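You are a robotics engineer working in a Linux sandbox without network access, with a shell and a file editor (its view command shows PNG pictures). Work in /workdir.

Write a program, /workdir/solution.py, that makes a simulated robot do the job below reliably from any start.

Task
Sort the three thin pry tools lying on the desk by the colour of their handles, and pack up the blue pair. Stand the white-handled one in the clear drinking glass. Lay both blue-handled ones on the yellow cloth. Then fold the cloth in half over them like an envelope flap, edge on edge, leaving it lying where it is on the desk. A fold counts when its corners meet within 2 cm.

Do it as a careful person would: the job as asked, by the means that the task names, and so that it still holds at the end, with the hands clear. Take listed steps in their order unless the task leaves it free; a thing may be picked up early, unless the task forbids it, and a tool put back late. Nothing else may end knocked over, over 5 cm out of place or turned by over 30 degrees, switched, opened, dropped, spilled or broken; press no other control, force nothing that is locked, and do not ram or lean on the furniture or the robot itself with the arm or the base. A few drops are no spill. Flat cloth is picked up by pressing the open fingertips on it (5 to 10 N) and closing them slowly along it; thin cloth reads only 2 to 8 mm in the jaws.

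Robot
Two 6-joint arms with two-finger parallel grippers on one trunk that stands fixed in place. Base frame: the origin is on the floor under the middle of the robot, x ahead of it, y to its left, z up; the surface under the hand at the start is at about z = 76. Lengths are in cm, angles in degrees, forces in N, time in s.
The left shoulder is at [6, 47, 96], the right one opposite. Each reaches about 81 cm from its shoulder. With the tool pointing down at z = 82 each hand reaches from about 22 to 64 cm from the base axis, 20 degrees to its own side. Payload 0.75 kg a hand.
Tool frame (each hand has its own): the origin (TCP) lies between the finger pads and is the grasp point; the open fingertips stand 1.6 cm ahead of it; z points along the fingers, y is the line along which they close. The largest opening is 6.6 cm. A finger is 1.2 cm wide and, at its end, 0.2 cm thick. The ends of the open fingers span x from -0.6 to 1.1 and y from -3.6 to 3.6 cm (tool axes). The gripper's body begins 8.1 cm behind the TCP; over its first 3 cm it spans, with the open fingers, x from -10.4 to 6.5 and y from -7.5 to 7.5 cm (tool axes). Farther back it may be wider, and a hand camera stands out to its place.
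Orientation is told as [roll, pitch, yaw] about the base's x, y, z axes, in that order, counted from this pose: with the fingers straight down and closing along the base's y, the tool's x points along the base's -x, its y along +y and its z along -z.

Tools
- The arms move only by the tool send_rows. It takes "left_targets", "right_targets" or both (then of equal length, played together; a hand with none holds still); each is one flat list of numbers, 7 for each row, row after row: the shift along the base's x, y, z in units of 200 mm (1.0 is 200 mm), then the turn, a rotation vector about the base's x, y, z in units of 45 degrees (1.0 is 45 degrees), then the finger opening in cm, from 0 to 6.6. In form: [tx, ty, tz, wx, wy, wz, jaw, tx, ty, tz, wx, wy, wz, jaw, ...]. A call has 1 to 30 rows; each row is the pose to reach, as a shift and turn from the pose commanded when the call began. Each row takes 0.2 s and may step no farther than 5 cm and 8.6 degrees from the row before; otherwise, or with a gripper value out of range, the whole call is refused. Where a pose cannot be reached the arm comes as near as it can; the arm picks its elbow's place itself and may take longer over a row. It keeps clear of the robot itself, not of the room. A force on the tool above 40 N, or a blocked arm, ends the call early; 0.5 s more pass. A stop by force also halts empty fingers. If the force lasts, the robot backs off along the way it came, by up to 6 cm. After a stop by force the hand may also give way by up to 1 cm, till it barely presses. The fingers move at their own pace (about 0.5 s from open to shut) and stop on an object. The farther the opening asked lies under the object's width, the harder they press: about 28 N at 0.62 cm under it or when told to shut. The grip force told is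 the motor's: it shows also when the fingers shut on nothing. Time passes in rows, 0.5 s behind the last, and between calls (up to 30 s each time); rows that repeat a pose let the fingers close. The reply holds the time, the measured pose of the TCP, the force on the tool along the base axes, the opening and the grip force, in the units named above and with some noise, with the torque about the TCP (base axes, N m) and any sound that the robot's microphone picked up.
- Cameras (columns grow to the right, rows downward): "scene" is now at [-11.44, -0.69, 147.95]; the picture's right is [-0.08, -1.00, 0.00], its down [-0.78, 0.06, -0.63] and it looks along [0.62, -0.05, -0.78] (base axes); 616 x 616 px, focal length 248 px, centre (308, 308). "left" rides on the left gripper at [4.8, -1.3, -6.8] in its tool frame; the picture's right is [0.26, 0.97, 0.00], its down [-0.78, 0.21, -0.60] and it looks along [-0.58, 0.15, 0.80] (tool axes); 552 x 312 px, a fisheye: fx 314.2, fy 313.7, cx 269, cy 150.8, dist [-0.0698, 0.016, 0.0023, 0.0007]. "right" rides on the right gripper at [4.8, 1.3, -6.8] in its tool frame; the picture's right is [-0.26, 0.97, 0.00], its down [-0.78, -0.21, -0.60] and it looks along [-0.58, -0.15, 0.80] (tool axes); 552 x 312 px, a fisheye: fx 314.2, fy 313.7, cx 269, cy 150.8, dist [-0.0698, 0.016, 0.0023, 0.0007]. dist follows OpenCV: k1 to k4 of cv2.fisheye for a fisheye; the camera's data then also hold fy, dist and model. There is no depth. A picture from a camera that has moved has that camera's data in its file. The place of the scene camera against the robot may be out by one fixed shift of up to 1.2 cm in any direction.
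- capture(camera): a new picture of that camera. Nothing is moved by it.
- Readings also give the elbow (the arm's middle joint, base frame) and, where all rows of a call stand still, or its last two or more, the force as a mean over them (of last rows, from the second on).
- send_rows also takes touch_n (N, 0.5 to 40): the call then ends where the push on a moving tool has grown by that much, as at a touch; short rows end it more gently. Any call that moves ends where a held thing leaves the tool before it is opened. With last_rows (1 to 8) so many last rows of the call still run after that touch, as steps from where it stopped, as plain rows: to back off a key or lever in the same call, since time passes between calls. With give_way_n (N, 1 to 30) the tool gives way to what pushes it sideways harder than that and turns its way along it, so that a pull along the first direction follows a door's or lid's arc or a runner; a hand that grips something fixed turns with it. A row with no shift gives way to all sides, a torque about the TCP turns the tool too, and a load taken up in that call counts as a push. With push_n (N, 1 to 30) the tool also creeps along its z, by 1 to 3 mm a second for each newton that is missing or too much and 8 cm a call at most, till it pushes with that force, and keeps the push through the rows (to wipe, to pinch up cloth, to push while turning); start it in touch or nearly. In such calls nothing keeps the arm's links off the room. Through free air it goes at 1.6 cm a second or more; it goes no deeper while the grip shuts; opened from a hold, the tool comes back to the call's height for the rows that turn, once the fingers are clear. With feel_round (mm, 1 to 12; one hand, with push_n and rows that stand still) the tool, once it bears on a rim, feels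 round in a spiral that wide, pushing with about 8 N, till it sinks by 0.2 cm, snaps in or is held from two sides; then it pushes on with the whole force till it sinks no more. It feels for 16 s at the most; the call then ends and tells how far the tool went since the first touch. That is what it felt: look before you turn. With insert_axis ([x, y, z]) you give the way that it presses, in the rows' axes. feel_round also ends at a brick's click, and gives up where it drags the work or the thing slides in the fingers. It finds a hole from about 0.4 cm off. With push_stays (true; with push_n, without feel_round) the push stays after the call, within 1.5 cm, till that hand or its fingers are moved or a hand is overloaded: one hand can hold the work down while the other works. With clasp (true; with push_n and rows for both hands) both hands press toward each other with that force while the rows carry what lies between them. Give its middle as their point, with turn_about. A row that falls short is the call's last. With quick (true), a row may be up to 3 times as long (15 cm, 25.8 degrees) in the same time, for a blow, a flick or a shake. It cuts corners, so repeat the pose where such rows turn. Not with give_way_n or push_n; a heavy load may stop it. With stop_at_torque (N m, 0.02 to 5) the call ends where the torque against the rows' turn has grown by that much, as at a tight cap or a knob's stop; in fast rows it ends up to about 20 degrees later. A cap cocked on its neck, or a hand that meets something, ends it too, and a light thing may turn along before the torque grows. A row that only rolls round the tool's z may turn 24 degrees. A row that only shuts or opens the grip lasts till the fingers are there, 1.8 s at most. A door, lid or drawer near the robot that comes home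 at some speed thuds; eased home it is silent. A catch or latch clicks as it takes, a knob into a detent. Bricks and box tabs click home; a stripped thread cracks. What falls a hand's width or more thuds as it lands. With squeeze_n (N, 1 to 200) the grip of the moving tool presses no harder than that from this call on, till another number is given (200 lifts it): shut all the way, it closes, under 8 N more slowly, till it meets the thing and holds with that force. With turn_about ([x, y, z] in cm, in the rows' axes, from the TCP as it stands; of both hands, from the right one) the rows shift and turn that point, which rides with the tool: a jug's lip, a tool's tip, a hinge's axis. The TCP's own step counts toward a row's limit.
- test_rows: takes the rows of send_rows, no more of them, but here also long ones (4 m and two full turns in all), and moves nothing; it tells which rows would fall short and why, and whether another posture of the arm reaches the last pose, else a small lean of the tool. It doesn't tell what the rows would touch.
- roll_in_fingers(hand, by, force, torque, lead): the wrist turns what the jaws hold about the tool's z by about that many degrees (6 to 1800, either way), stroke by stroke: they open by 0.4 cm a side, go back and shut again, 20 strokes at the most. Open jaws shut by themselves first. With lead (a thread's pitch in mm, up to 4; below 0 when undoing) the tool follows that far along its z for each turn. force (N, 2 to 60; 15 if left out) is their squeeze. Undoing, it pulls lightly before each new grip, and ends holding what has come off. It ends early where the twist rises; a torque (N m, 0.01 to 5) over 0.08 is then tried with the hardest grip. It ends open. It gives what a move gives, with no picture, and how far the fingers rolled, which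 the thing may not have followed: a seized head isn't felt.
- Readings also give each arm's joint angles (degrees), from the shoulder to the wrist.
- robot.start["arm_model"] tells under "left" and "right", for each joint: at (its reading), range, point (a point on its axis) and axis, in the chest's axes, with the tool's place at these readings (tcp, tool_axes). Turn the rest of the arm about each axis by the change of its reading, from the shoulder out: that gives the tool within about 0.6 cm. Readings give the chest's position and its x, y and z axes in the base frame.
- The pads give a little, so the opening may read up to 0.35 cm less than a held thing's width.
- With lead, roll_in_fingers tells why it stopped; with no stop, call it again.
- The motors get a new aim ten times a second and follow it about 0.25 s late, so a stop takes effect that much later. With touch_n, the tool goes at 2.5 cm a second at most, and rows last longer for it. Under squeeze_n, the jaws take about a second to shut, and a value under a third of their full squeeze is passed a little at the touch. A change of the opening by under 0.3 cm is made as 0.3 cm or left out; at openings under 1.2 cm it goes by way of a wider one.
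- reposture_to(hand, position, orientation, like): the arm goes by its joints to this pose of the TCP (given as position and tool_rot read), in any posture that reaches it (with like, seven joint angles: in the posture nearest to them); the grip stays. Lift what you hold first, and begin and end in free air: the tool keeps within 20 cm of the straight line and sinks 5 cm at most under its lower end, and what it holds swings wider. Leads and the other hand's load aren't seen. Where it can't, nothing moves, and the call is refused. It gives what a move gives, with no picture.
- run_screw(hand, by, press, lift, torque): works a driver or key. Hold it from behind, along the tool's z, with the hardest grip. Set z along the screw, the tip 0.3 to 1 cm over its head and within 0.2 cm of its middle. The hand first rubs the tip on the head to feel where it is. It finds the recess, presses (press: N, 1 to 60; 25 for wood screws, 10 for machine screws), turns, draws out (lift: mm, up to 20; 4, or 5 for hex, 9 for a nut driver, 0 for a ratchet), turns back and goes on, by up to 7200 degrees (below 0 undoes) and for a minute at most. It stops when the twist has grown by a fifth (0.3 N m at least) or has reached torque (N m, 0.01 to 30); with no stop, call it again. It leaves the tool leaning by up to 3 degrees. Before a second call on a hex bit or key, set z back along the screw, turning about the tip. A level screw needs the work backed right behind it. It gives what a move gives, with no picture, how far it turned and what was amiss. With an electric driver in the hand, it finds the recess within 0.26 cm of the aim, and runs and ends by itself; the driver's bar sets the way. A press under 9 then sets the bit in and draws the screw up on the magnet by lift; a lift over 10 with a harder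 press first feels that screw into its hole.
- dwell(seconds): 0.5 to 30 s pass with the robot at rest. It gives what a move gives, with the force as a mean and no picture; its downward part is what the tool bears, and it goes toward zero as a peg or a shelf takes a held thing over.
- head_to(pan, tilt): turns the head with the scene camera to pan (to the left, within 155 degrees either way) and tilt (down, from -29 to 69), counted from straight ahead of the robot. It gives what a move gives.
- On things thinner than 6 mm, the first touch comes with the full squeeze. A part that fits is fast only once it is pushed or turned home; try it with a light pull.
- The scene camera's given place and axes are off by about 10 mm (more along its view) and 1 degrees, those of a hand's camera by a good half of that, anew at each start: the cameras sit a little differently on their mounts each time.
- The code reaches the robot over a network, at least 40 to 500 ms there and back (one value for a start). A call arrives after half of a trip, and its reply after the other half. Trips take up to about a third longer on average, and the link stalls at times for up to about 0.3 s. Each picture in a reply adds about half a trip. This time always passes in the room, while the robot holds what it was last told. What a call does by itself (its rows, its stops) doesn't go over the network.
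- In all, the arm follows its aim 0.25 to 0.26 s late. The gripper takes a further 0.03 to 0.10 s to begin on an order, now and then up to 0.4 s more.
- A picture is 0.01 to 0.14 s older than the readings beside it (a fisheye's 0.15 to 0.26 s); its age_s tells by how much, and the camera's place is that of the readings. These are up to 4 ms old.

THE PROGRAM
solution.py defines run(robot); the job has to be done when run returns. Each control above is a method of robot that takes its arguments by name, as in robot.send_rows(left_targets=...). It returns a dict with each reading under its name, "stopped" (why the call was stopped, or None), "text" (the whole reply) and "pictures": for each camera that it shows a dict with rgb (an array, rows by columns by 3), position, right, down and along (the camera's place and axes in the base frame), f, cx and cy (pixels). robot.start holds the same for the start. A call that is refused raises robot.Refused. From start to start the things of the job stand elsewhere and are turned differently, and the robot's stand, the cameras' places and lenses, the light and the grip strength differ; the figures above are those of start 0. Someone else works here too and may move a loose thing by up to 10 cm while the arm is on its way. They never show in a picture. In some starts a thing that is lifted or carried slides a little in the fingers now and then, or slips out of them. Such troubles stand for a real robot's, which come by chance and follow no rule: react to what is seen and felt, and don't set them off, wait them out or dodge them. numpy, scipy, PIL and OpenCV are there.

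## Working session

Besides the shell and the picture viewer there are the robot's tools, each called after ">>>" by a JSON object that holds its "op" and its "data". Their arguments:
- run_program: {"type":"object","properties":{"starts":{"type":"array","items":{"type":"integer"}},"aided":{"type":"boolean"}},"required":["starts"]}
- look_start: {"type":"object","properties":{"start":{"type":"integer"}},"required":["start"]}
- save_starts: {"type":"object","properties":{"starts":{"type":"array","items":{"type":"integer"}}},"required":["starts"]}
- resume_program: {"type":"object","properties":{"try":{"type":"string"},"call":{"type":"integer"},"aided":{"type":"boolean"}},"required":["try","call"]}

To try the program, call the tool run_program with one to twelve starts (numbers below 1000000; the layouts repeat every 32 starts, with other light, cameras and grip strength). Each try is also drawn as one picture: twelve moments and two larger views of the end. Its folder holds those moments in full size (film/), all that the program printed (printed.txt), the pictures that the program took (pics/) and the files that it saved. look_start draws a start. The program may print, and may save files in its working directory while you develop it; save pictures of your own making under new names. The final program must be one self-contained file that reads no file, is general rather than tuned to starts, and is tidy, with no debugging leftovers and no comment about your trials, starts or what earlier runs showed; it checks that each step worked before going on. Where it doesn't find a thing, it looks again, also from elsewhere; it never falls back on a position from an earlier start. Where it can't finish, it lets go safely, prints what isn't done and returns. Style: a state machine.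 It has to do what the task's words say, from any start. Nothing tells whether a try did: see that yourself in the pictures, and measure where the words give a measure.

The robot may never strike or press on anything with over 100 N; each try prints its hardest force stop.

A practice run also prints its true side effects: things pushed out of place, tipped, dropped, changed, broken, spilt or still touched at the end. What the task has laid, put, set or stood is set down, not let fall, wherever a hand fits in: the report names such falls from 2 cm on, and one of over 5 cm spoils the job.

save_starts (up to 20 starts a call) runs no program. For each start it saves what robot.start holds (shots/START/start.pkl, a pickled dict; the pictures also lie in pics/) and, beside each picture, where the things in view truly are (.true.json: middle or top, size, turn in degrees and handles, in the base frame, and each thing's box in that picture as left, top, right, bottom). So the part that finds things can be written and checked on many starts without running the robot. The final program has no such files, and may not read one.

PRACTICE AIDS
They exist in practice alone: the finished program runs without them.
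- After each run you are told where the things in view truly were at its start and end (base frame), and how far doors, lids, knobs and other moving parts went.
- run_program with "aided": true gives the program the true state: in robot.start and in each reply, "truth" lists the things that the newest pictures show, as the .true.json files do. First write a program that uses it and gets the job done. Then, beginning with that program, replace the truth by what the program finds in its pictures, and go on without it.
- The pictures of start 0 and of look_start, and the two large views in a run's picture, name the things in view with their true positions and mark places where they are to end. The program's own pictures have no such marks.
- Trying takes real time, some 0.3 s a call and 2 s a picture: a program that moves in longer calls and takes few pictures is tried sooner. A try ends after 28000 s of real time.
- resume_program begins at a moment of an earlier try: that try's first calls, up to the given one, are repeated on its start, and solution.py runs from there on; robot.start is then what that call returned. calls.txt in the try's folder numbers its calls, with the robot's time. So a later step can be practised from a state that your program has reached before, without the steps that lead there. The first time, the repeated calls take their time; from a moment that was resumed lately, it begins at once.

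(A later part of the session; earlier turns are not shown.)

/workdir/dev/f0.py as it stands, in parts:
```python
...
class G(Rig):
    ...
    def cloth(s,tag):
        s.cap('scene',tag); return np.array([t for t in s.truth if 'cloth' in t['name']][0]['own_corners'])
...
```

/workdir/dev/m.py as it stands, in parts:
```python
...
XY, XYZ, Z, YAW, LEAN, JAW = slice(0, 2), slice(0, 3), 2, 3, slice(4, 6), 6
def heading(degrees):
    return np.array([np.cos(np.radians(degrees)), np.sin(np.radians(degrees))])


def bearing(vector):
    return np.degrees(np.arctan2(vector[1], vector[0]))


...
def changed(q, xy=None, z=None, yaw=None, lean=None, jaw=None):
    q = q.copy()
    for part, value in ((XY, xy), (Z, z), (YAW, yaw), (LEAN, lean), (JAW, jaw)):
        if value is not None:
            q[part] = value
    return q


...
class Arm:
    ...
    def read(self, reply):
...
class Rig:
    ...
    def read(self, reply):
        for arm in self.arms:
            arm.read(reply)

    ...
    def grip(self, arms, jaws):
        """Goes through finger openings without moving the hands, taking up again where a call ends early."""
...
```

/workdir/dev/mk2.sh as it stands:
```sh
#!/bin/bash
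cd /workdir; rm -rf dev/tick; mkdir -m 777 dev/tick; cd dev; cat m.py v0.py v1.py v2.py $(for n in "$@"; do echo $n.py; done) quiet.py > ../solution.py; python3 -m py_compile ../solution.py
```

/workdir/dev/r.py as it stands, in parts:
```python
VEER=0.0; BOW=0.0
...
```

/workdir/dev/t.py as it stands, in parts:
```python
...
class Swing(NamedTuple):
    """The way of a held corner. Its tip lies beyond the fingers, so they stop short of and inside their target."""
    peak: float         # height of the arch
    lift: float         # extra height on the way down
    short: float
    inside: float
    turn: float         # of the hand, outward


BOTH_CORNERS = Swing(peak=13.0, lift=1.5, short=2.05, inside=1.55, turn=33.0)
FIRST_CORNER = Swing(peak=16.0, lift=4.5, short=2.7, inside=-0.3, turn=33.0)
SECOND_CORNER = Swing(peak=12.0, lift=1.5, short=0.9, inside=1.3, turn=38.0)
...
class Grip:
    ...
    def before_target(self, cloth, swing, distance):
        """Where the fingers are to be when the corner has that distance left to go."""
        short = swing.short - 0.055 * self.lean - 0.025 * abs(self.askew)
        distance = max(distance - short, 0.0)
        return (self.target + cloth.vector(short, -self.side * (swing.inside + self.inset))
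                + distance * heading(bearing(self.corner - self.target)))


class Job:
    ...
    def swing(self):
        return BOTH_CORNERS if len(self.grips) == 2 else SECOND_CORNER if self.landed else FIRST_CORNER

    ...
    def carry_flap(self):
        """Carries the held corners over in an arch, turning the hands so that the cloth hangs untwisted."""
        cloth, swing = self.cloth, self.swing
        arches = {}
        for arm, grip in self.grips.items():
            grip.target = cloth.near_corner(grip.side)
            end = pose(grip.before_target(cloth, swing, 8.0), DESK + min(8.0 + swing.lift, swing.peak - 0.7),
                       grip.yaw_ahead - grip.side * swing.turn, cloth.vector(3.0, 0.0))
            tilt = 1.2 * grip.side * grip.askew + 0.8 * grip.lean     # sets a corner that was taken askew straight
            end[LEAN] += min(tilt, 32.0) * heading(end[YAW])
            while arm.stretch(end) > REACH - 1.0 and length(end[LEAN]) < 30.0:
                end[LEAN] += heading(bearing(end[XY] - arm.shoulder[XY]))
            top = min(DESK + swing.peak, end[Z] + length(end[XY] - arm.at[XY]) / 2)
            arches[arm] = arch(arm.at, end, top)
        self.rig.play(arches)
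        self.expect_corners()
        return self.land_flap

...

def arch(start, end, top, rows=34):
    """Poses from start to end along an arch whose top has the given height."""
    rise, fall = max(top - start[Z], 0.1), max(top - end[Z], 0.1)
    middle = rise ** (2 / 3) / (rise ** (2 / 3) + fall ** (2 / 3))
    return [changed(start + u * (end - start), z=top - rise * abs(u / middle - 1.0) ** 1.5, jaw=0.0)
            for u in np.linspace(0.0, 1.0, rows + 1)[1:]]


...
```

```bash
cd /workdir; cat dev/d.py; cat dev/lg.sh; cat dev/quiet.py
```

```text
import pickle, os, sys
np.set_printoptions(precision=1, suppress=True, linewidth=200)
def ticket(kind):
    for i in range(100):
        try: os.mkdir(f'/workdir/dev/tick/{kind}{i}'); return i
        except FileExistsError: pass
class Spy:
    def __init__(s,r): s.r=r; s.start=r.start; s.Refused=r.Refused; s.last=r.start; s.n=0; s.job=None; s.truth=None
    def __getattr__(s,k): return getattr(s.r,k)
    def send_rows(s,**k): s.last=s.r.send_rows(**k); return s.last
    def capture(s,camera):
        r=s.r.capture(camera=camera); f=sys._getframe(1)
        while f.f_code.co_name in('look','look_from','see_scene','<genexpr>','<dictcomp>'): f=f.f_back
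        s.truth=r.get('truth')
        pickle.dump({**s.last,**r,'cal':{a.side:a.camera_shift for a in s.job.rig.arms}},open(f"cap_{s.n:02d}_{f.f_code.co_name.replace('_','')}_{camera}.pkl",'wb')); s.n+=1
        return r
def report(job,tag):
    job.robot.capture(camera='scene'); T=job.robot.truth
    if not T: return
    for t in T:
        if 'cloth' in t['name']:
            c=np.array(t['own_corners']); f=job.cloth.ahead; E=np.array([[*heading(f),0],[*heading(f+90),0],[0,0,1]])
            if tag=='pinched': print(*[f'g{a.gap}/{g.askew:.0f}/{g.inset:.1f}' for a,g in job.grips.items()],end=' '); job.c0=getattr(job,'c0',np.array([t for t in job.robot.start['truth'] if 'cloth' in t['name']][0]['own_corners']) if any('cloth' in t['name'] for t in job.robot.start['truth']) else c)
            elif tag=='arch': print('arch',np.array([(E@(c[k]-job.c0[k]))[0] for k in (0,1)]),end=' ')
            elif tag=='held': print(tag,E@(c[3]-c[0]),E@(c[2]-c[1]),'tip',*[(E@(c[3 if g.side>0 else 2]-a.at[XYZ]))[:2] for a,g in job.grips.items()],end=' ')
            else: print(tag,E@(c[3]-c[0]),E@(c[2]-c[1]),round(length(c[3]-c[0]),1),round(length(c[2]-c[1]),1),'drag',(E@(c[0]-job.c0[0]))[:2],(E@(c[1]-job.c0[1]))[:2],end=' ')
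def hook(name,after):
    old=getattr(Job,name)
    def new(self,*a):
        r=old(self,*a); after(self); return r
    new.__name__=name; setattr(Job,name,new)
_pinch=Job.pinch
def pinched(self,arm,grip): _pinch(self,arm,grip); self.robot.capture(camera=arm.side)
Job.pinch=pinched
hook('pinch_corners',lambda j:report(j,'pinched'))
hook('carry_flap',lambda j:report(j,'arch'))
hook('land_flap',lambda j:report(j,'held'))
hook('release_flap',lambda j:report(j,'LAID'))
_press=Rig.press
def press(self,arm,spot,force):
    L=[]; sh=self.shift
    def shift(a,by,**k): sh(a,by,**k); L.append(np.r_[a.at[XYZ]-spot,a.lag[Z],a.force])
    self.shift=shift
    try:
        _press(self,arm,spot,force)
        if force>5: self.robot.capture(camera=arm.side)
    finally:
        del self.shift; open('press.txt','a').write(f'{arm.side} {spot} yaw {arm.aim[YAW]:.0f} lean {length(arm.aim[LEAN]):.0f}\n'+np.array2string(np.array(L),precision=2)+'\n')
Rig.press=press
_ease=Rig.ease
def ease(self,arm):
    z=arm.at[Z]; _ease(self,arm); self.ez=z
Rig.ease=ease
_exp=Job.expect_held
def exp(self):
    _exp(self)
Job.expect_held=exp
_steer=Rig.steer
def steer(self,goals,*a,**k):
    pl=self.play
    def play(p): pl(p); self.fmax=max(getattr(self,'fmax',0),*[a.force[2] for a in p])
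    self.play=play
    try: _steer(self,goals,*a,**k)
    finally:
        del self.play
        if k:
            arm=next(iter(goals)); self.robot.capture(camera='scene'); T=[t for t in self.robot.truth or [] if 'pry' in t['name'] and t['tilt']<60]
            print('foot',T[0]['foot_top_z'][0] if T else '?',arm.at[XYZ]-goals[arm],arm.force,end=' ')
Rig.steer=steer
hook('finish',lambda j:print('fmax',getattr(j.rig,'fmax',0)))
def aligned(j):
    T=[np.array(t['own_corners']) for t in j.robot.start.get('truth') or [] if 'cloth' in t['name']]
    if T: c=j.cloth; print('al',round(np.degrees(Rotation.from_matrix(j.scene_turn).magnitude()),1),round(max(length(T[0][k,:2]-q) for k,q in enumerate((c.near_corner(1),c.near_corner(-1),c.far_corner(-1),c.far_corner(1)))),1),end=' ')
hook('align_scene_camera',aligned)
_gp=Job.grasp_pose
def gp(self,h,y):
    q=_gp(self,h,y)
    if length(q[LEAN])>1: print(f'lean{q[LEAN]@heading(y):.0f}',end=' ')
    return q
Job.grasp_pose=gp
SLIP=None; PRE=None
_play=Rig.play
def play(self,paths):
    "dev only: lets go at a given row of a given state"
    global SLIP
    if SLIP:
        f=sys._getframe(1); names=[]
        while f: names.append(f.f_code.co_name); f=f.f_back
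        if SLIP[0] in names:
            n=max(len(p) for p in paths.values())
            if n<=SLIP[1]: SLIP=(SLIP[0],SLIP[1]-n,*SLIP[2:])
            else:
                k=SLIP[1]; arm=next(a for a in paths if len(SLIP)<3 or a.side==SLIP[2]); SLIP=None
                if k: _play(self,{a:p[:k] for a,p in paths.items()})
                _play(self,{arm:[changed(arm.aim,jaw=j) for j in (1.6,1.6,1.6,0.,0.,0.,0.)]})
                for a in paths: a.aim=a.at.copy()
                print('z',round(arm.at[Z]-DESK),end=' '); raise Setback('SIM SLIP')
    _play(self,paths)
Rig.play=play
_fg=Job.find_glass
def find_glass(self):
    "dev only: first puts a tool somewhere else"
    global PRE
    r=_fg(self)
    if PRE:
        colour,rel,far,left,yaw=PRE; arm,rig=self.arm,self.rig
        self.pick(colour); PRE=None; yaw+=self.cloth.ahead
        xy=(self.glass if rel=='glass' else self.picked_at[XY])+self.cloth.vector(far,left)
        q=pose(xy,self.picked_at[Z]+0.2,yaw,jaw=0.0); l=0
        while arm.stretch(q)>REACH and l<30: l+=3; q[LEAN]=l*heading(yaw)
        if rel=='glass': q[LEAN]=8*heading(yaw)
        rig.travel(arm,changed(q,z=LOW+3),CLEAR); rig.steer({arm:q[XYZ]+[0,0,1.9*length(q[LEAN])/10]},0.6); rig.grip([arm],[1.3,1.6,2.,2.]); rig.shift(arm,(0,0,10.),1.5); print('PRE',end=' ')
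    return r
Job.find_glass=find_glass
STOP=None
PARA=[{}]; PAR=[{}]; PAR1=[{}]; ONLY_FOLD=False
def run(robot):
    one=robot.start['head pan, tilt'][0]<-25 or robot.start['right_position'][1]<-30; ask=any('glass' in t['name'] and '49.1, 15.3' in str(t) for t in robot.start.get('truth') or []); k=ticket('one' if one else 'ask' if ask else 'two'); P=PAR1 if one else PARA if ask else PAR; p=P[k%len(P)]; print(k,' '.join(f'{a}={b}' for a,b in p.items()))
    for key,v in p.items():
        if key[-1] in '012': n=['SECOND_CORNER','FIRST_CORNER','BOTH_CORNERS'][int(key[-1])]; globals()[n]=globals()[n]._replace(**{key[:-1]:v})
        else: globals()[key]=v
    spy=Spy(robot); job=Job(spy); spy.job=job
    if ONLY_FOLD: job.pick_white=job.check_cloth; job.todo=job.todo[2:]
    if STOP: setattr(job,STOP,None)
    job.run()
#!/bin/bash
for d in /workdir/runs/$1_*; do echo "$(basename $d | cut -c10-): $(cat $d/log.txt | uniq -c | sed "s#^ *1 ##" | cut -c1-600 | sed 's/ (the readings are.*//; s/; the commanded pose.*//; s/, approached as far.*//; s/the force on the tool passed its limit//' | tr '\n' ' ' | tr -s ' ' | sed 's/\[ /[/g; s/ \]/]/g')"; done | sort -k2 -n

_run=run
def run(robot):
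    import sys,traceback
    with open('log.txt','w') as f:
        o=sys.stdout; sys.stdout=f
        try: _run(robot)
        except Exception as e: print('CRASH',repr(e)[:120],[(t.name,t.lineno) for t in traceback.extract_tb(e.__traceback__)][1:])
        finally: sys.stdout=o
```

```bash
cd /workdir; ls runs | tail -22; cat > dev/p.py <<'E'
PARR=[dict(BOW=3.0,VEER=25.0,peak0=11.0,lift0=1.0,inside0=2.4,short0=1.8)]
E
bash dev/mk2.sh t d r p; echo ok
```

```text
052_start637
052_start661
052_start725
052_start757
052_start789
053_start810
053_start811
053_start812
053_start813
053_start814
053_start815
053_start816
053_start817
053_start818
053_start819
053_start820
053_start821
054_start818
055_start402
056_start402
057_start402
058_start402
ok
```

>>> {"op": "resume_program", "data": {"try": "047_start402", "call": 276, "aided": true}}

```text
start 402: the program ran to its end; ended at 462 s after 87 calls; force stops 0; side effects: none; picture: runs/059_start402/film.png
truly, at the start (base frame, cm): pry tool middle [59.6, -32.7, 76.4], turned -135.0 degrees; beaker top [64.9, -49.8, 77.2], turned 30.0 degrees; pry tool middle [56.0, -36.2, 76.4], turned -135.0 degrees; microfibre cloth middle [44.5, -61.9, 76.3], its own corners [[44.8, -38.3, 76.3], [21.8, -61.0, 76.4], [44.1, -84.4, 76.5], [67.0, -61.7, 76.7]], 100% lying open; pry tool middle [52.5, -39.8, 76.4], turned -135.0 degrees; right desk area top [44.5, -61.8, 76.0], turned -135.0 degrees; rinsing glass middle [64.9, -49.8, 80.6], turned 30.0 degrees
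truly, at the end (base frame, cm): pry tool middle [65.7, -48.9, 82.6], turned 121.0 degrees; beaker top [64.9, -49.8, 77.2], turned 30.0 degrees; microfibre cloth middle [38.6, -56.2, 76.7], its own corners [[46.0, -39.5, 76.3], [21.8, -61.0, 76.4], [21.3, -59.6, 76.8], [46.3, -39.8, 76.9]], 53% lying open; right desk area top [44.5, -61.8, 76.0], turned -135.0 degrees
truly, parts that move: task lamp switch slides from 0 (shut) to 7 (open) mm: 0 at the start, 0 to 0 on the way, 0 at the end; arcade control panel turns from 0 (shut) to 75 (open) degrees: -0 at the start, -0 to -0 on the way, -0 at the end; start button slides from 0 (shut) to 3 (open) mm: -0 at the start, -0 to -0 on the way, -0 at the end; select button slides from 0 (shut) to 3 (open) mm: -0 at the start, -0 to -0 on the way, -0 at the end; joystick turns from 0 (shut) to -12 (open) degrees: -0 at the start, -0 to -0 on the way, -0 at the end; b button slides from 0 (shut) to 3 (open) mm: -0 at the start, -0 to -0 on the way, -0 at the end; a button slides from 0 (shut) to 3 (open) mm: -0 at the start, -0 to -0 on the way, -0 at the end; r button slides from 0 (shut) to 3 (open) mm: -0 at the start, -0 to -0 on the way, -0 at the end
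```

```bash
cd /workdir; bash dev/lg.sh 059; for n in 055 056 057 058; do bash dev/lg.sh $n; done
```

```text
402: 0 BOW=3.0 VEER=25.0 peak0=11.0 lift0=1.0 inside0=2.4 short0=1.8 cal [-0.1 -0.2 0.8] g0.49/0/0.0 [2.6 -3.5 2.] [2.6 -3.5 2.] [2.6 -3.5 2.] [5.4 -4. 1.8] [7.9 -3.5 0.8] arch [-0.1 0.] held [1.7 -2.6 3.1] [5.4 4.8 4.1] tip [-0.5 -0.4] LAID [0.4 0. 0.6] [-1.4 0.6 0.4] 0.7 1.5 drag [-0.4 -0.] [-0.2 0.1] Done. fmax 6.0 
402: 1 cal [-0.2 -0.2 0.9] g0.49/0/0.0 [2.5 -3.5 2.] [2.6 -3.5 2.] [6. -4.3 1.3] [10.5 -2.9 0.9] [11.8 -1.5 1.1] arch [-0.2 -0.1] held [1. -1.2 2.8] [10. 2.7 1.] tip [-0.4 -0.4] LAID [0.2 0.9 1.5] [10. 2.7 1.] 1.8 10.5 drag [-1. -0.2] [-0.1 0.1] Not done: fold the cloth fmax 6.1 
402: 0 BOW=4.0 VEER=25.0 cal [-0.1 -0.2 0.9] g0.26/0/0.0 [2.4 -3.5 2.] [2.4 -3.5 2.] [2.4 -3.5 2.] [4.4 -3.9 2.2] [7.2 -3.4 0.9] arch [-0.2 0.] held [1.1 -1.2 2.6] [-1.7 1.2 0.2] tip [-0.4 -0.3] LAID [0.3 0.8 0.6] [-1.7 1.2 0.3] 1.0 2.0 drag [-0.8 -0.1] [-0.3 0.3] Done. fmax 5.8 
402: 1 BOW=2.0 VEER=30.0 peak0=8.0 lift0=-1.0 cal [-0.1 -0.2 0.9] g0.49/0/0.0 [2.6 -3.6 2.] [2.6 -3.6 2.] [2.6 -3.6 2.] [2.9 -3.6 2.] [0.6 -2.6 -0.1] arch [-0.1 0.] held [1.3 -1.4 3.1] [-1.8 1.3 -0.1] tip [-0.4 -0.3] LAID [0.1 0.5 1.2] [-1.8 1.4 -0.2] 1.3 2.3 drag [-0.8 0.2] [-0.4 0.4] Done. fmax 6.0 
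402: 2 BOW=5.0 VEER=20.0 peak0=15.0 lift0=4.0 cal [-0.1 -0.2 0.9] g0.53/-0/0.0 [2.5 -3.5 2.] [2.5 -3.5 2.] [2.6 -3.5 2.] [0.6 -2.6 -0.1] [-0. -1.1 0.5] arch [-0.3 -0.3] held [0.7 -1.1 2.6] [-1.7 1.7 0.2] tip [-0.3 -0.2] LAID [0.4 1. 0.8] [-1.7 1.7 0.1] 1.3 2.4 drag [-0.6 -0.] [-0.1 0.1] Done. fmax 6.6 
```

```bash
cd /workdir; for d in runs/0[3-5]*; do for f in log.txt printed.txt; do [ -f $d/$f ] && grep -HoE "(raise_white|stand_white|pick_white|lay_blue|pick_blue|lift_corners|carry_flap|land_flap|release_flap|pinch_corners|find_glass|check_white|check_blue): .{0,50}" $d/$f; done; done | grep -v "SIM SLIP" | grep -v "not where it was" | sed 's#runs/##; s#/log.txt:# #; s#/printed.txt:# #' | awk '$1>"033"' | cut -c1-100; ls runs | awk '$1>"033"' | wc -l
```

```text
033_start117 lay_blue: the cloth is not under the tool
033_start117 lay_blue: the cloth is not under the tool
033_start117 lay_blue: the cloth is not under the tool
033_start117 lay_blue: the cloth is not under the tool
033_start117 lay_blue: the cloth is not under the tool
033_start117 lay_blue: the cloth is not under the tool
033_start16 pick_white: no white tool is to be seen
033_start16 pick_white: no white tool is to be seen
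033_start16 pick_white: no white tool is to be seen
033_start16 pick_white: no white tool is to be seen
033_start16 pick_white: no white tool is to be seen
033_start8 lay_blue: the cloth is not under the tool
033_start8 lay_blue: the cloth is not under the tool
033_start8 lay_blue: the cloth is not under the tool
033_start8 lay_blue: the cloth is not under the tool
033_start8 lay_blue: the cloth is not under the tool
033_start8 lay_blue: the cloth is not under the tool
033_start9 pick_blue: left hand out of reach, approached as far as the a
033_start9 pick_blue: left hand out of reach, approached as far as the a
033_start9 pick_blue: left hand out of reach, approached as far as the a
033_start9 pick_blue: left hand out of reach, approached as far as the a
033_start9 pick_blue: left hand out of reach, approached as far as the a
033_start9 pick_blue: left hand out of reach, approached as far as the a
035_start117 pick_white: stopped in row 4 (left hand): the held thing left 
035_start117 stand_white: stopped in row 5 (left hand): the held thing left 
035_start117 pick_white: stopped in row 4 (left hand): the held thing left 
035_start16 lay_blue: stopped in row 1 (left hand): the held thing left 
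035_start16 pick_blue: no blue tool is to be seen
035_start16 pick_blue: no blue tool is to be seen
035_start16 pick_blue: no blue tool is to be seen
035_start16 pick_blue: no blue tool is to be seen
035_start16 pick_blue: no blue tool is to be seen
037_start11 carry_flap: stopped in row 1 (right hand): the held thing left
037_start11 pinch_corners: stopped in row 1 (right hand): the force on the to
037_start11 pinch_corners: stopped in row 1 (right hand): the force on the to
037_start11 pinch_corners: stopped in row 1 (right hand): the force on the to
037_start11 pinch_corners: stopped in row 1 (right hand): the force on the to
037_start11 pinch_corners: stopped in row 1 (right hand): the force on the to
037_start11 pinch_corners: stopped in row 1 (right hand): the force on the to
039_start178 pinch_corners: a far corner of the cloth is not to be seen
039_start178 pinch_corners: a far corner of the cloth is not to be seen
039_start178 pinch_corners: a far corner of the cloth is not to be seen
039_start178 pinch_corners: a far corner of the cloth is not to be seen
039_start178 pinch_corners: a far corner of the cloth is not to be seen
039_start178 pinch_corners: a far corner of the cloth is not to be seen
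040_start114 stand_white: stopped in row 7 (right hand): the held thing left
040_start114 pick_white: no white tool is to be seen
040_start114 pick_white: no white tool is to be seen
040_start114 pick_white: no white tool is to be seen
040_start114 pick_white: no white tool is to be seen
040_start114 pick_white: no white tool is to be seen
040_start114 pick_white: no white tool is to be seen
041_start146 land_flap: a corner slipped out of the fingers
041_start82 pick_white: right hand out of reach, approached as far as the 
041_start82 pick_white: right hand out of reach, approached as far as the 
041_start82 pick_white: right hand out of reach, approached as far as the 
041_start82 pick_white: right hand out of reach, approached as far as the 
041_start82 pick_white: right hand out of reach, approached as far as the 
042_start18 pick_white: the tool is out of reach
042_start18 pick_white: the tool is out of reach
042_start18 pick_white: the tool is out of reach
042_start18 pick_white: the tool is out of reach
042_start18 pick_white: the tool is out of reach
042_start18 pick_white: the tool is out of reach
042_start21 check_white: the white tool is not to be seen in the glass
042_start21 check_white: the white tool is not to be seen in the glass
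042_start21 check_white: the white tool is not to be seen in the glass
042_start21 check_white: the white tool is not to be seen in the glass
042_start29 stand_white: something is under the hand
042_start29 check_white: the white tool is not to be seen in the glass
042_start30 pick_white: no white tool is to be seen
042_start30 pick_white: no white tool is to be seen
042_start30 pick_white: no white tool is to be seen
042_start30 pick_white: no white tool is to be seen
042_start30 pick_white: no white tool is to be seen
042_start31 pick_white: the tool is not in the fingers
043_start307 raise_white: stopped in row 6 (left hand): the held thing left 
045_start277 raise_white: stopped in row 6 (left hand): the held thing left 
048_start504 pick_white: stopped in row 4 (left hand): the held thing left 
048_start511 raise_white: stopped in row 8 (left hand): the held thing left 
049_start509 stand_white: left hand out of reach, approached as far as the a
050_start605 stand_white: left hand out of reach, approached as far as the a
050_start661 pick_white: stopped in row 4 (left hand): the held thing left 
053_start820 carry_flap: stopped in row 17 (right hand): the held thing lef
180
```

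```bash
cd /workdir; cat runs/053_start820/printed.txt; ls runs/053_start820; grep -n "" runs/053_start820/calls.txt | sed -n '275,345p' | cut -c1-110 | awk 'NR%3==0'
```

```text
carry_flap: stopped in row 17 (right hand): the held thing left the tool; the commanded pose is now the measured one
Not done: fold the cloth
calls.txt
film
film.png
pics
printed.txt
solution.py
277:277 346.3 s send_rows
280:280 348.4 s send_rows
283:283 351.0 s send_rows
286:286 353.6 s send_rows
289:289 355.7 s send_rows
292:292 358.3 s send_rows
295:295 360.9 s send_rows
298:298 362.9 s capture
301:301 365.6 s send_rows
304:304 371.6 s send_rows
307:307 380.7 s send_rows
310:310 384.7 s send_rows
313:313 387.3 s send_rows
316:316 389.2 s capture
319:319 392.2 s send_rows
322:322 394.9 s send_rows
325:325 397.5 s send_rows
328:328 400.3 s send_rows
331:331 402.9 s send_rows
334:334 405.0 s send_rows
337:337 407.8 s send_rows
340:340 411.6 s send_rows
343:343 415.5 s send_rows
```

```bash
cd /workdir; for n in 041 045 047; do bash dev/lg.sh $n | awk -F: '($1%32==11||$1%32==18)' | sed 's/foot[^g]*//' | cut -c1-520; done
```

```text
178: 0 peak1=14.5 lift1=4.0 al 2.9 1.0 e0.03 pick_blue: the blue tool is not where it was e0.06 e0.06 z 76.7 76.4 g0.46/-0/0.7 held [25.2 -15.5 0.2] [2.6 0.4 2.] lag 0.1 LAID [25.2 -15.5 0.2] [0.3 -1.1 1.9] 29.6 2.2 drag [0.8 0.2] [-0.7 0.3] z 77.2 78.8 g0.53/45/0.0 held [2.3 -1.1 2.9] [-2.2 2.3 -0.1] lag 0.0 LAID [1.2 1.5 1.] [-2.2 2.3 -0.1] 2.2 3.2 drag [-1. 0.1] [-0.6 0.3] Done. fmax 8.5 
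82: 1 peak1=16.0 lift1=4.5 al 0.6 2.3 pick_white: the white tool is not where it was 5 pick_white: right hand out of reach Not done: stand the white tool in the glass; lay both blue tools on the cloth; fold the cloth fmax 2.8 
146: 2 peak1=14.5 lift1=4.0 al 0.9 1.8 e0.03 e0.05 e0.07 z 76.7 76.9 g0.54/-3/0.7 land_flap: a corner slipped out of the fingers z 77.0 78.5 g0.51/42/0.0 held [2. -0.2 2.6] [10.8 3.2 0.9] lag -0.0 LAID [2.1 1.2 1.6] [10.9 3.1 0.9] 2.9 11.4 drag [1.1 0.6] [-1.5 0.6] Not done: fold the cloth fmax 8.7 
18: 3 peak1=16.0 lift1=4.5 al 1.0 0.8 pick_white: the white tool is not where it was e0.27 e0.10 e0.06 z 76.7 76.5 g0.39/-0/0.7 held [24.9 -16. 0.2] [2.5 0.4 2.3] lag 0.2 LAID [25. -15.9 0.2] [0. -0.8 1.9] 29.6 2.1 drag [1. 0.3] [-0.9 0.4] z 77.2 78.9 g0.51/45/0.0 held [2.1 -1.6 2.7] [-1.1 1.2 0.6] lag -0.1 LAID [1. 0.8 1.2] [-1.1 1.3 0.6] 1.8 1.8 drag [-1.6 0.2] [-0.6 0.6] Done. fmax 8.1 
50: 4 peak1=14.5 lift1=4.0 al 1.1 1.3 e0.09 pick_blue: the blue tool is not where it was e0.09 e0.15 z 76.7 77.5 g0.45/-1/0.7 held [25.2 -16.1 0.2] [2.2 0.1 3.] lag -0.1 LAID [25.3 -16.1 0.2] [1.1 -1.6 2.5] 30.0 3.2 drag [1.8 0.5] [-1.6 0.5] z 77.3 78.7 g0.51/44/0.0 held [2. -0.9 2.9] [-2.2 1.9 -0.1] lag -0.8 LAID [1.1 1.7 0.3] [-2.2 1.9 -0.1] 2.1 2.9 drag [-1.8 -0.2] [-0.6 0.3] Done. fmax 8.4 
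11: 5 peak1=16.0 lift1=4.5 al 0.4 2.5 e0.09 e0.05 pick_blue: the blue tool is not where it was e0.03 z 76.7 76.9 g0.15/-4/0.7 held [26. -15. 0.2] [2.4 -1.2 3.2] lag -0.0 LAID [26. -15. 0.2] [1.8 -3.6 1.6] 30.0 4.3 drag [1. 0.4] [-0.9 0.4] z 77.0 78.4 g0.5/41/0.0 held [1. -1.6 2.7] [-0.5 -0.2 0.6] lag -0.5 LAID [-0.5 -0.5 0.7] [-0.5 -0.2 0.6] 1.0 0.8 drag [0.9 0.4] [-1.2 0.5] Done. fmax 8.7 
75: 6 peak1=14.5 lift1=4.0 al 1.8 3.5 e0.07 e0.07 e0.05 z 76.7 76.9 g0.57/-2/0.7 held [26. -14.8 0.2] [2.8 -1.1 3.] lag 0.1 LAID [26. -14.8 0.2] [1.8 -3.2 1.8] 29.9 4.1 drag [0.7 0.3] [-0.4 0.3] z 77.1 78.5 g0.24/43/0.0 held [1. -1.6 3.] [0.1 -0.2 0.6] lag -0.5 LAID [-0.5 -0.5 0.7] [0.1 -0.2 0.6] 1.0 0.6 drag [0.3 0.2] [-0.6 0.3] Done. fmax 8.4 
114: 7 peak1=16.0 lift1=4.5 al 1.2 1.2 pick_white: the white tool is not where it was e0.03 e0.03 e0.07 z 76.7 77.1 g0.5/-1/0.7 held [24.9 -16.1 0.2] [2.5 0.6 2.6] lag 0.0 LAID [24.9 -16.1 0.2] [0.8 -1.5 1.4] 29.6 2.2 drag [1.5 0.5] [-1.5 0.5] z 77.2 78.7 g0.42/44/0.0 held [2.1 -1.1 2.8] [-0.5 0.9 0.6] lag -0.1 LAID [1.3 0.5 0.8] [-0.5 0.9 0.6] 1.6 1.2 drag [-0.4 0.4] [-1.1 0.5] Done. fmax 7.7 
43: 8 peak1=14.5 lift1=4.0 al 0.6 3.0 e0.16 e0.08 pick_blue: the blue tool is not where it was 4 pick_blue: the blue tool is not where it was e0.09 z 76.7 76.6 g0.73/-1/0.7 held [25.8 -15.8 0.2] [2.6 -1. 3.] lag 0.2 LAID [25.8 -15.8 0.2] [1.7 -3.7 1.4] 30.3 4.3 drag [0.4 0.1] [-0.3 0.1] z 77.0 78.2 g0.44/44/0.0 held [0.6 -1.5 2.6] [-0.7 -0.2 0.7] lag -0.1 LAID [-0.8 -0.4 0.7] [-0.7 -0.2 0.7] 1.1 1.0 drag [0.3 0.1] [-0.5 0.3] Done. fmax 8.0 
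107: 9 peak1=16.0 lift1=4.5 al 0.6 3.5 pick_white: the white tool is not where it was pick_white: the white tool is not where it was e0.06 e0.08 e-0.00 z 76.7 76.9 g0.58/-4/0.7 held [26.6 -14.9 0.2] [2.4 -0.6 3.2] lag 0.0 LAID [26.6 -14.9 0.2] [2.1 -3.8 2.] 30.4 4.8 drag [1. 0.4] [-0.7 0.2] z 77.1 78.5 g0.49/41/0.0 held [0.7 -1.7 2.9] [-0.7 -0.3 0.8] lag -0.4 LAID [-0.8 -0.6 1.1] [-0.7 -0.3 0.8] 1.5 1.1 drag [1. 0.5] [-1.1 0.4] Done. fmax 8.3 
306: 0 al 1.2 2.3 pick_blue: the blue tool is not where it was lean12 g0.57/0/0.7 arch [2.2 -0.2] held [25.3 -16.5 0.2] [3.3 -0.2 3.1] tip [0.9 -1.4] LAID [25.3 -16.4 0.2] [2. -4.4 1.7] 30.2 5.1 drag [2.2 0.2] [-0.1 0.1] g0.5/0/0.0 arch [2.3 -0.4] held [1.4 -1.1 2.8] [-0.4 0.5 0.5] tip [-0.3 -0.2] LAID [0.4 0.2 0.8] [-0.4 0.4 0.5] 0.9 0.8 drag [1.3 0.1] [-0.4 0.3] Done. fmax 8.1 
434: 1 al 0.1 0.6 g0.27/0/0.7 arch [0.9 0.8] held [25.3 -15.9 0.2] [3. -0.2 1.9] tip [1.2 -1.3] LAID [25.3 -15.9 0.2] [1.3 -3.4 1.9] 29.8 4.1 drag [0.9 -0.1] [0.9 -0.3] g0.52/0/0.0 arch [0.9 0.6] held [1.2 -1.4 3.] [-1.5 1. 0.7] tip [-0.5 -0.4] LAID [-0.1 0.3 1.1] [-1.4 1. 0.7] 1.1 1.9 drag [-0.2 -0.2] [0.7 0.] Done. fmax 8.1 
363: 2 al 0.9 3.5 g0.24/0/0.7 arch [1.3 0.4] held [25.9 -16.6 0.2] [3.1 -1.9 3.] tip [1.3 -2.] LAID [25.9 -16.6 0.2] [1.7 -5. 1.5] 30.7 5.5 drag [1.3 0.1] [0.4 -0.1] g0.29/0/0.0 arch [1.8 0.3] held [0.6 -2. 2.8] [-0.3 -0.8 0.7] tip [-0.6 -0.6] LAID [-1. -1. 1.1] [-0.4 -0.9 0.7] 1.8 1.2 drag [1.4 0.2] [-0. 0.4] Done. fmax 8.6 
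395: 3 al 1.5 4.0 g0.24/0/0.7 arch [1.2 0.2] held [26.5 -15.4 0.2] [3. -1.7 3.] tip [1.2 -1.8] LAID [26.5 -15.4 0.2] [2.7 -5.5 1.6] 30.7 6.3 drag [1.2 0.2] [0.2 0.1] g0.53/0/0.0 arch [1.7 -0.] held [0.7 -1.9 2.8] [-1.2 -0.2 0.6] tip [-0.4 -0.5] LAID [-1.3 -0.3 0.7] [-1.3 -0.2 0.6] 1.5 1.4 drag [1.1 0.2] [-0.1 0.3] Done. fmax 8.4 
402: 4 al 1.7 2.0 pick_white: the white tool is not where it was lean12 g0.56/0/0.7 arch [1.9 0.1] held [25.1 -15.4 0.2] [2.8 -0.3 2.7] tip [0.9 -1.3] LAID [25.1 -15.4 0.2] [1.2 -3.3 1.3] 29.4 3.8 drag [1.9 0.] [0.2 -0.1] g0.49/0/0.0 arch [1.9 0.1] held [1.1 -1.2 2.9] [10.6 3.1 1.] tip [-0.4 -0.3] LAID [0.4 0.7 1.5] [10.8 3.2 1.] 1.7 11.3 drag [1.1 -0.1] [0.1 0.] Done. fmax 8.2 
370: 5 al 0.8 1.5 g0.45/0/0.7 arch [1.6 0.5] held [25. -16.6 0.2] [3.3 0.1 2.] tip [1.2 -1.3] LAID [25. -16.6 0.2] [1.4 -2.8 1.8] 30.0 3.6 drag [1.6 -0.1] [0.5 -0.2] g0.46/0/0.0 arch [1.7 0.5] held [1.1 -1.1 2.8] [-1.3 1.1 0.7] tip [-0.4 -0.3] LAID [0.3 0.4 0.8] [-1.3 1. 0.7] 0.9 1.8 drag [0.8 -0.2] [0.4 -0.1] Done. fmax 8.0 
331: 6 al 1.2 4.3 pick_blue: the blue tool is not where it was g0.21/0/0.7 arch [1.4 -0.] held [26.1 -16.3 0.2] [3.1 -1.2 3.4] tip [0.9 -1.9] LAID [26.1 -16.3 0.2] [2.8 -5.6 1.3] 30.8 6.4 drag [1.5 0.3] [-0. 0.1] g0.57/0/0.0 arch [1.9 -0.1] held [0.8 -1.9 2.9] [-0. -0.5 0.6] tip [-0.5 -0.6] LAID [-0.7 -0.8 1.2] [-0.1 -0.4 0.6] 1.6 0.7 drag [1.4 0.4] [-0.2 0.3] Done. fmax 8.2 
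338: 7 al 0.5 1.7 g0.6/0/0.7 arch [1.9 -0.1] held [25. -17.1 0.2] [3. 0.1 3.] tip [0.9 -1.4] LAID [25. -17.1 0.2] [2. -3.9 1.6] 30.3 4.6 drag [2. 0.2] [-0.1 0.1] g0.59/0/0.0 arch [2.1 -0.4] held [1.7 -1.7 2.8] [-0.4 0.8 0.5] tip [-0.7 -0.7] LAID [0.6 0.4 0.7] [-0.4 0.8 0.5] 1.0 1.0 drag [0.2 0.1] [0.1 0.4] Done. fmax 8.5 
```

```bash
cd /workdir; cp dev/t.py dev/t_053.py.bak; python3 - <<'E'
p='/workdir/dev/t.py'; s=open(p).read()
s=s.replace('''    turn: float         # of the hand, outward

''','''    turn: float         # of the hand, outward
    bow: float = 0.0    # of the arch toward a corner that has landed, which keeps the edge between them slack
    veer: float = 0.0   # of the way down, to the same end

''')
s=s.replace('''+ distance * heading(bearing(self.corner - self.target)))''','''+ distance * heading(bearing(self.corner - self.target) - self.side * swing.veer))''')
s=s.replace('''            arches[arm] = arch(arm.at, end, top)
''','''            arches[arm] = arch(arm.at, end, top, swing.bow * heading(cloth.ahead - 120.0 * grip.side))
''')
s=s.replace('''def arch(start, end, top, rows=34):
    """Poses from start to end along an arch whose top has the given height."""
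''','''def arch(start, end, top, bow, rows=34):
    """Poses from start to end along an arch whose top has the given height and whose middle is bowed sideways."""
''')
s=s.replace('''    return [changed(start + u * (end - start), z=top - rise * abs(u / middle - 1.0) ** 1.5, jaw=0.0)
            for u in np.linspace(0.0, 1.0, rows + 1)[1:]]
''','''    steps = np.linspace(0.0, 1.0, rows + 1)[1:]
    return [changed(q, xy=q[XY] + np.sin(np.pi * u) * bow, z=top - rise * abs(u / middle - 1.0) ** 1.5, jaw=0.0)
            for u, q in zip(steps, start + np.outer(steps, end - start))]
''')
open(p,'w').write(s)
p='/workdir/dev/d.py'; s=open(p).read()
s=s.replace("""print('arch',np.array([(E@(c[k]-job.c0[k]))[0] for k in (0,1)]),end=' ')""","""print('arch',np.array([(E@(c[k]-job.c0[k]))[0] for k in (0,1)]),E@(c[2]-c[1]) if job.landed else '',end=' ')""")
open(p,'w').write(s)
E
cat > dev/p.py <<'E'
PAR1=[dict(bow0=5.0,veer0=20.0,peak0=15.0,lift0=4.0,inside0=2.0,short0=1.3),dict(bow0=2.0,veer0=30.0,peak0=8.0,lift0=-1.0,inside0=2.0,short0=1.3),dict(bow0=7.0,veer0=32.0,peak0=15.0,lift0=4.0,inside0=2.0,short0=1.3)]
E
bash dev/mk2.sh t d p; echo ok
```

```text
ok
```

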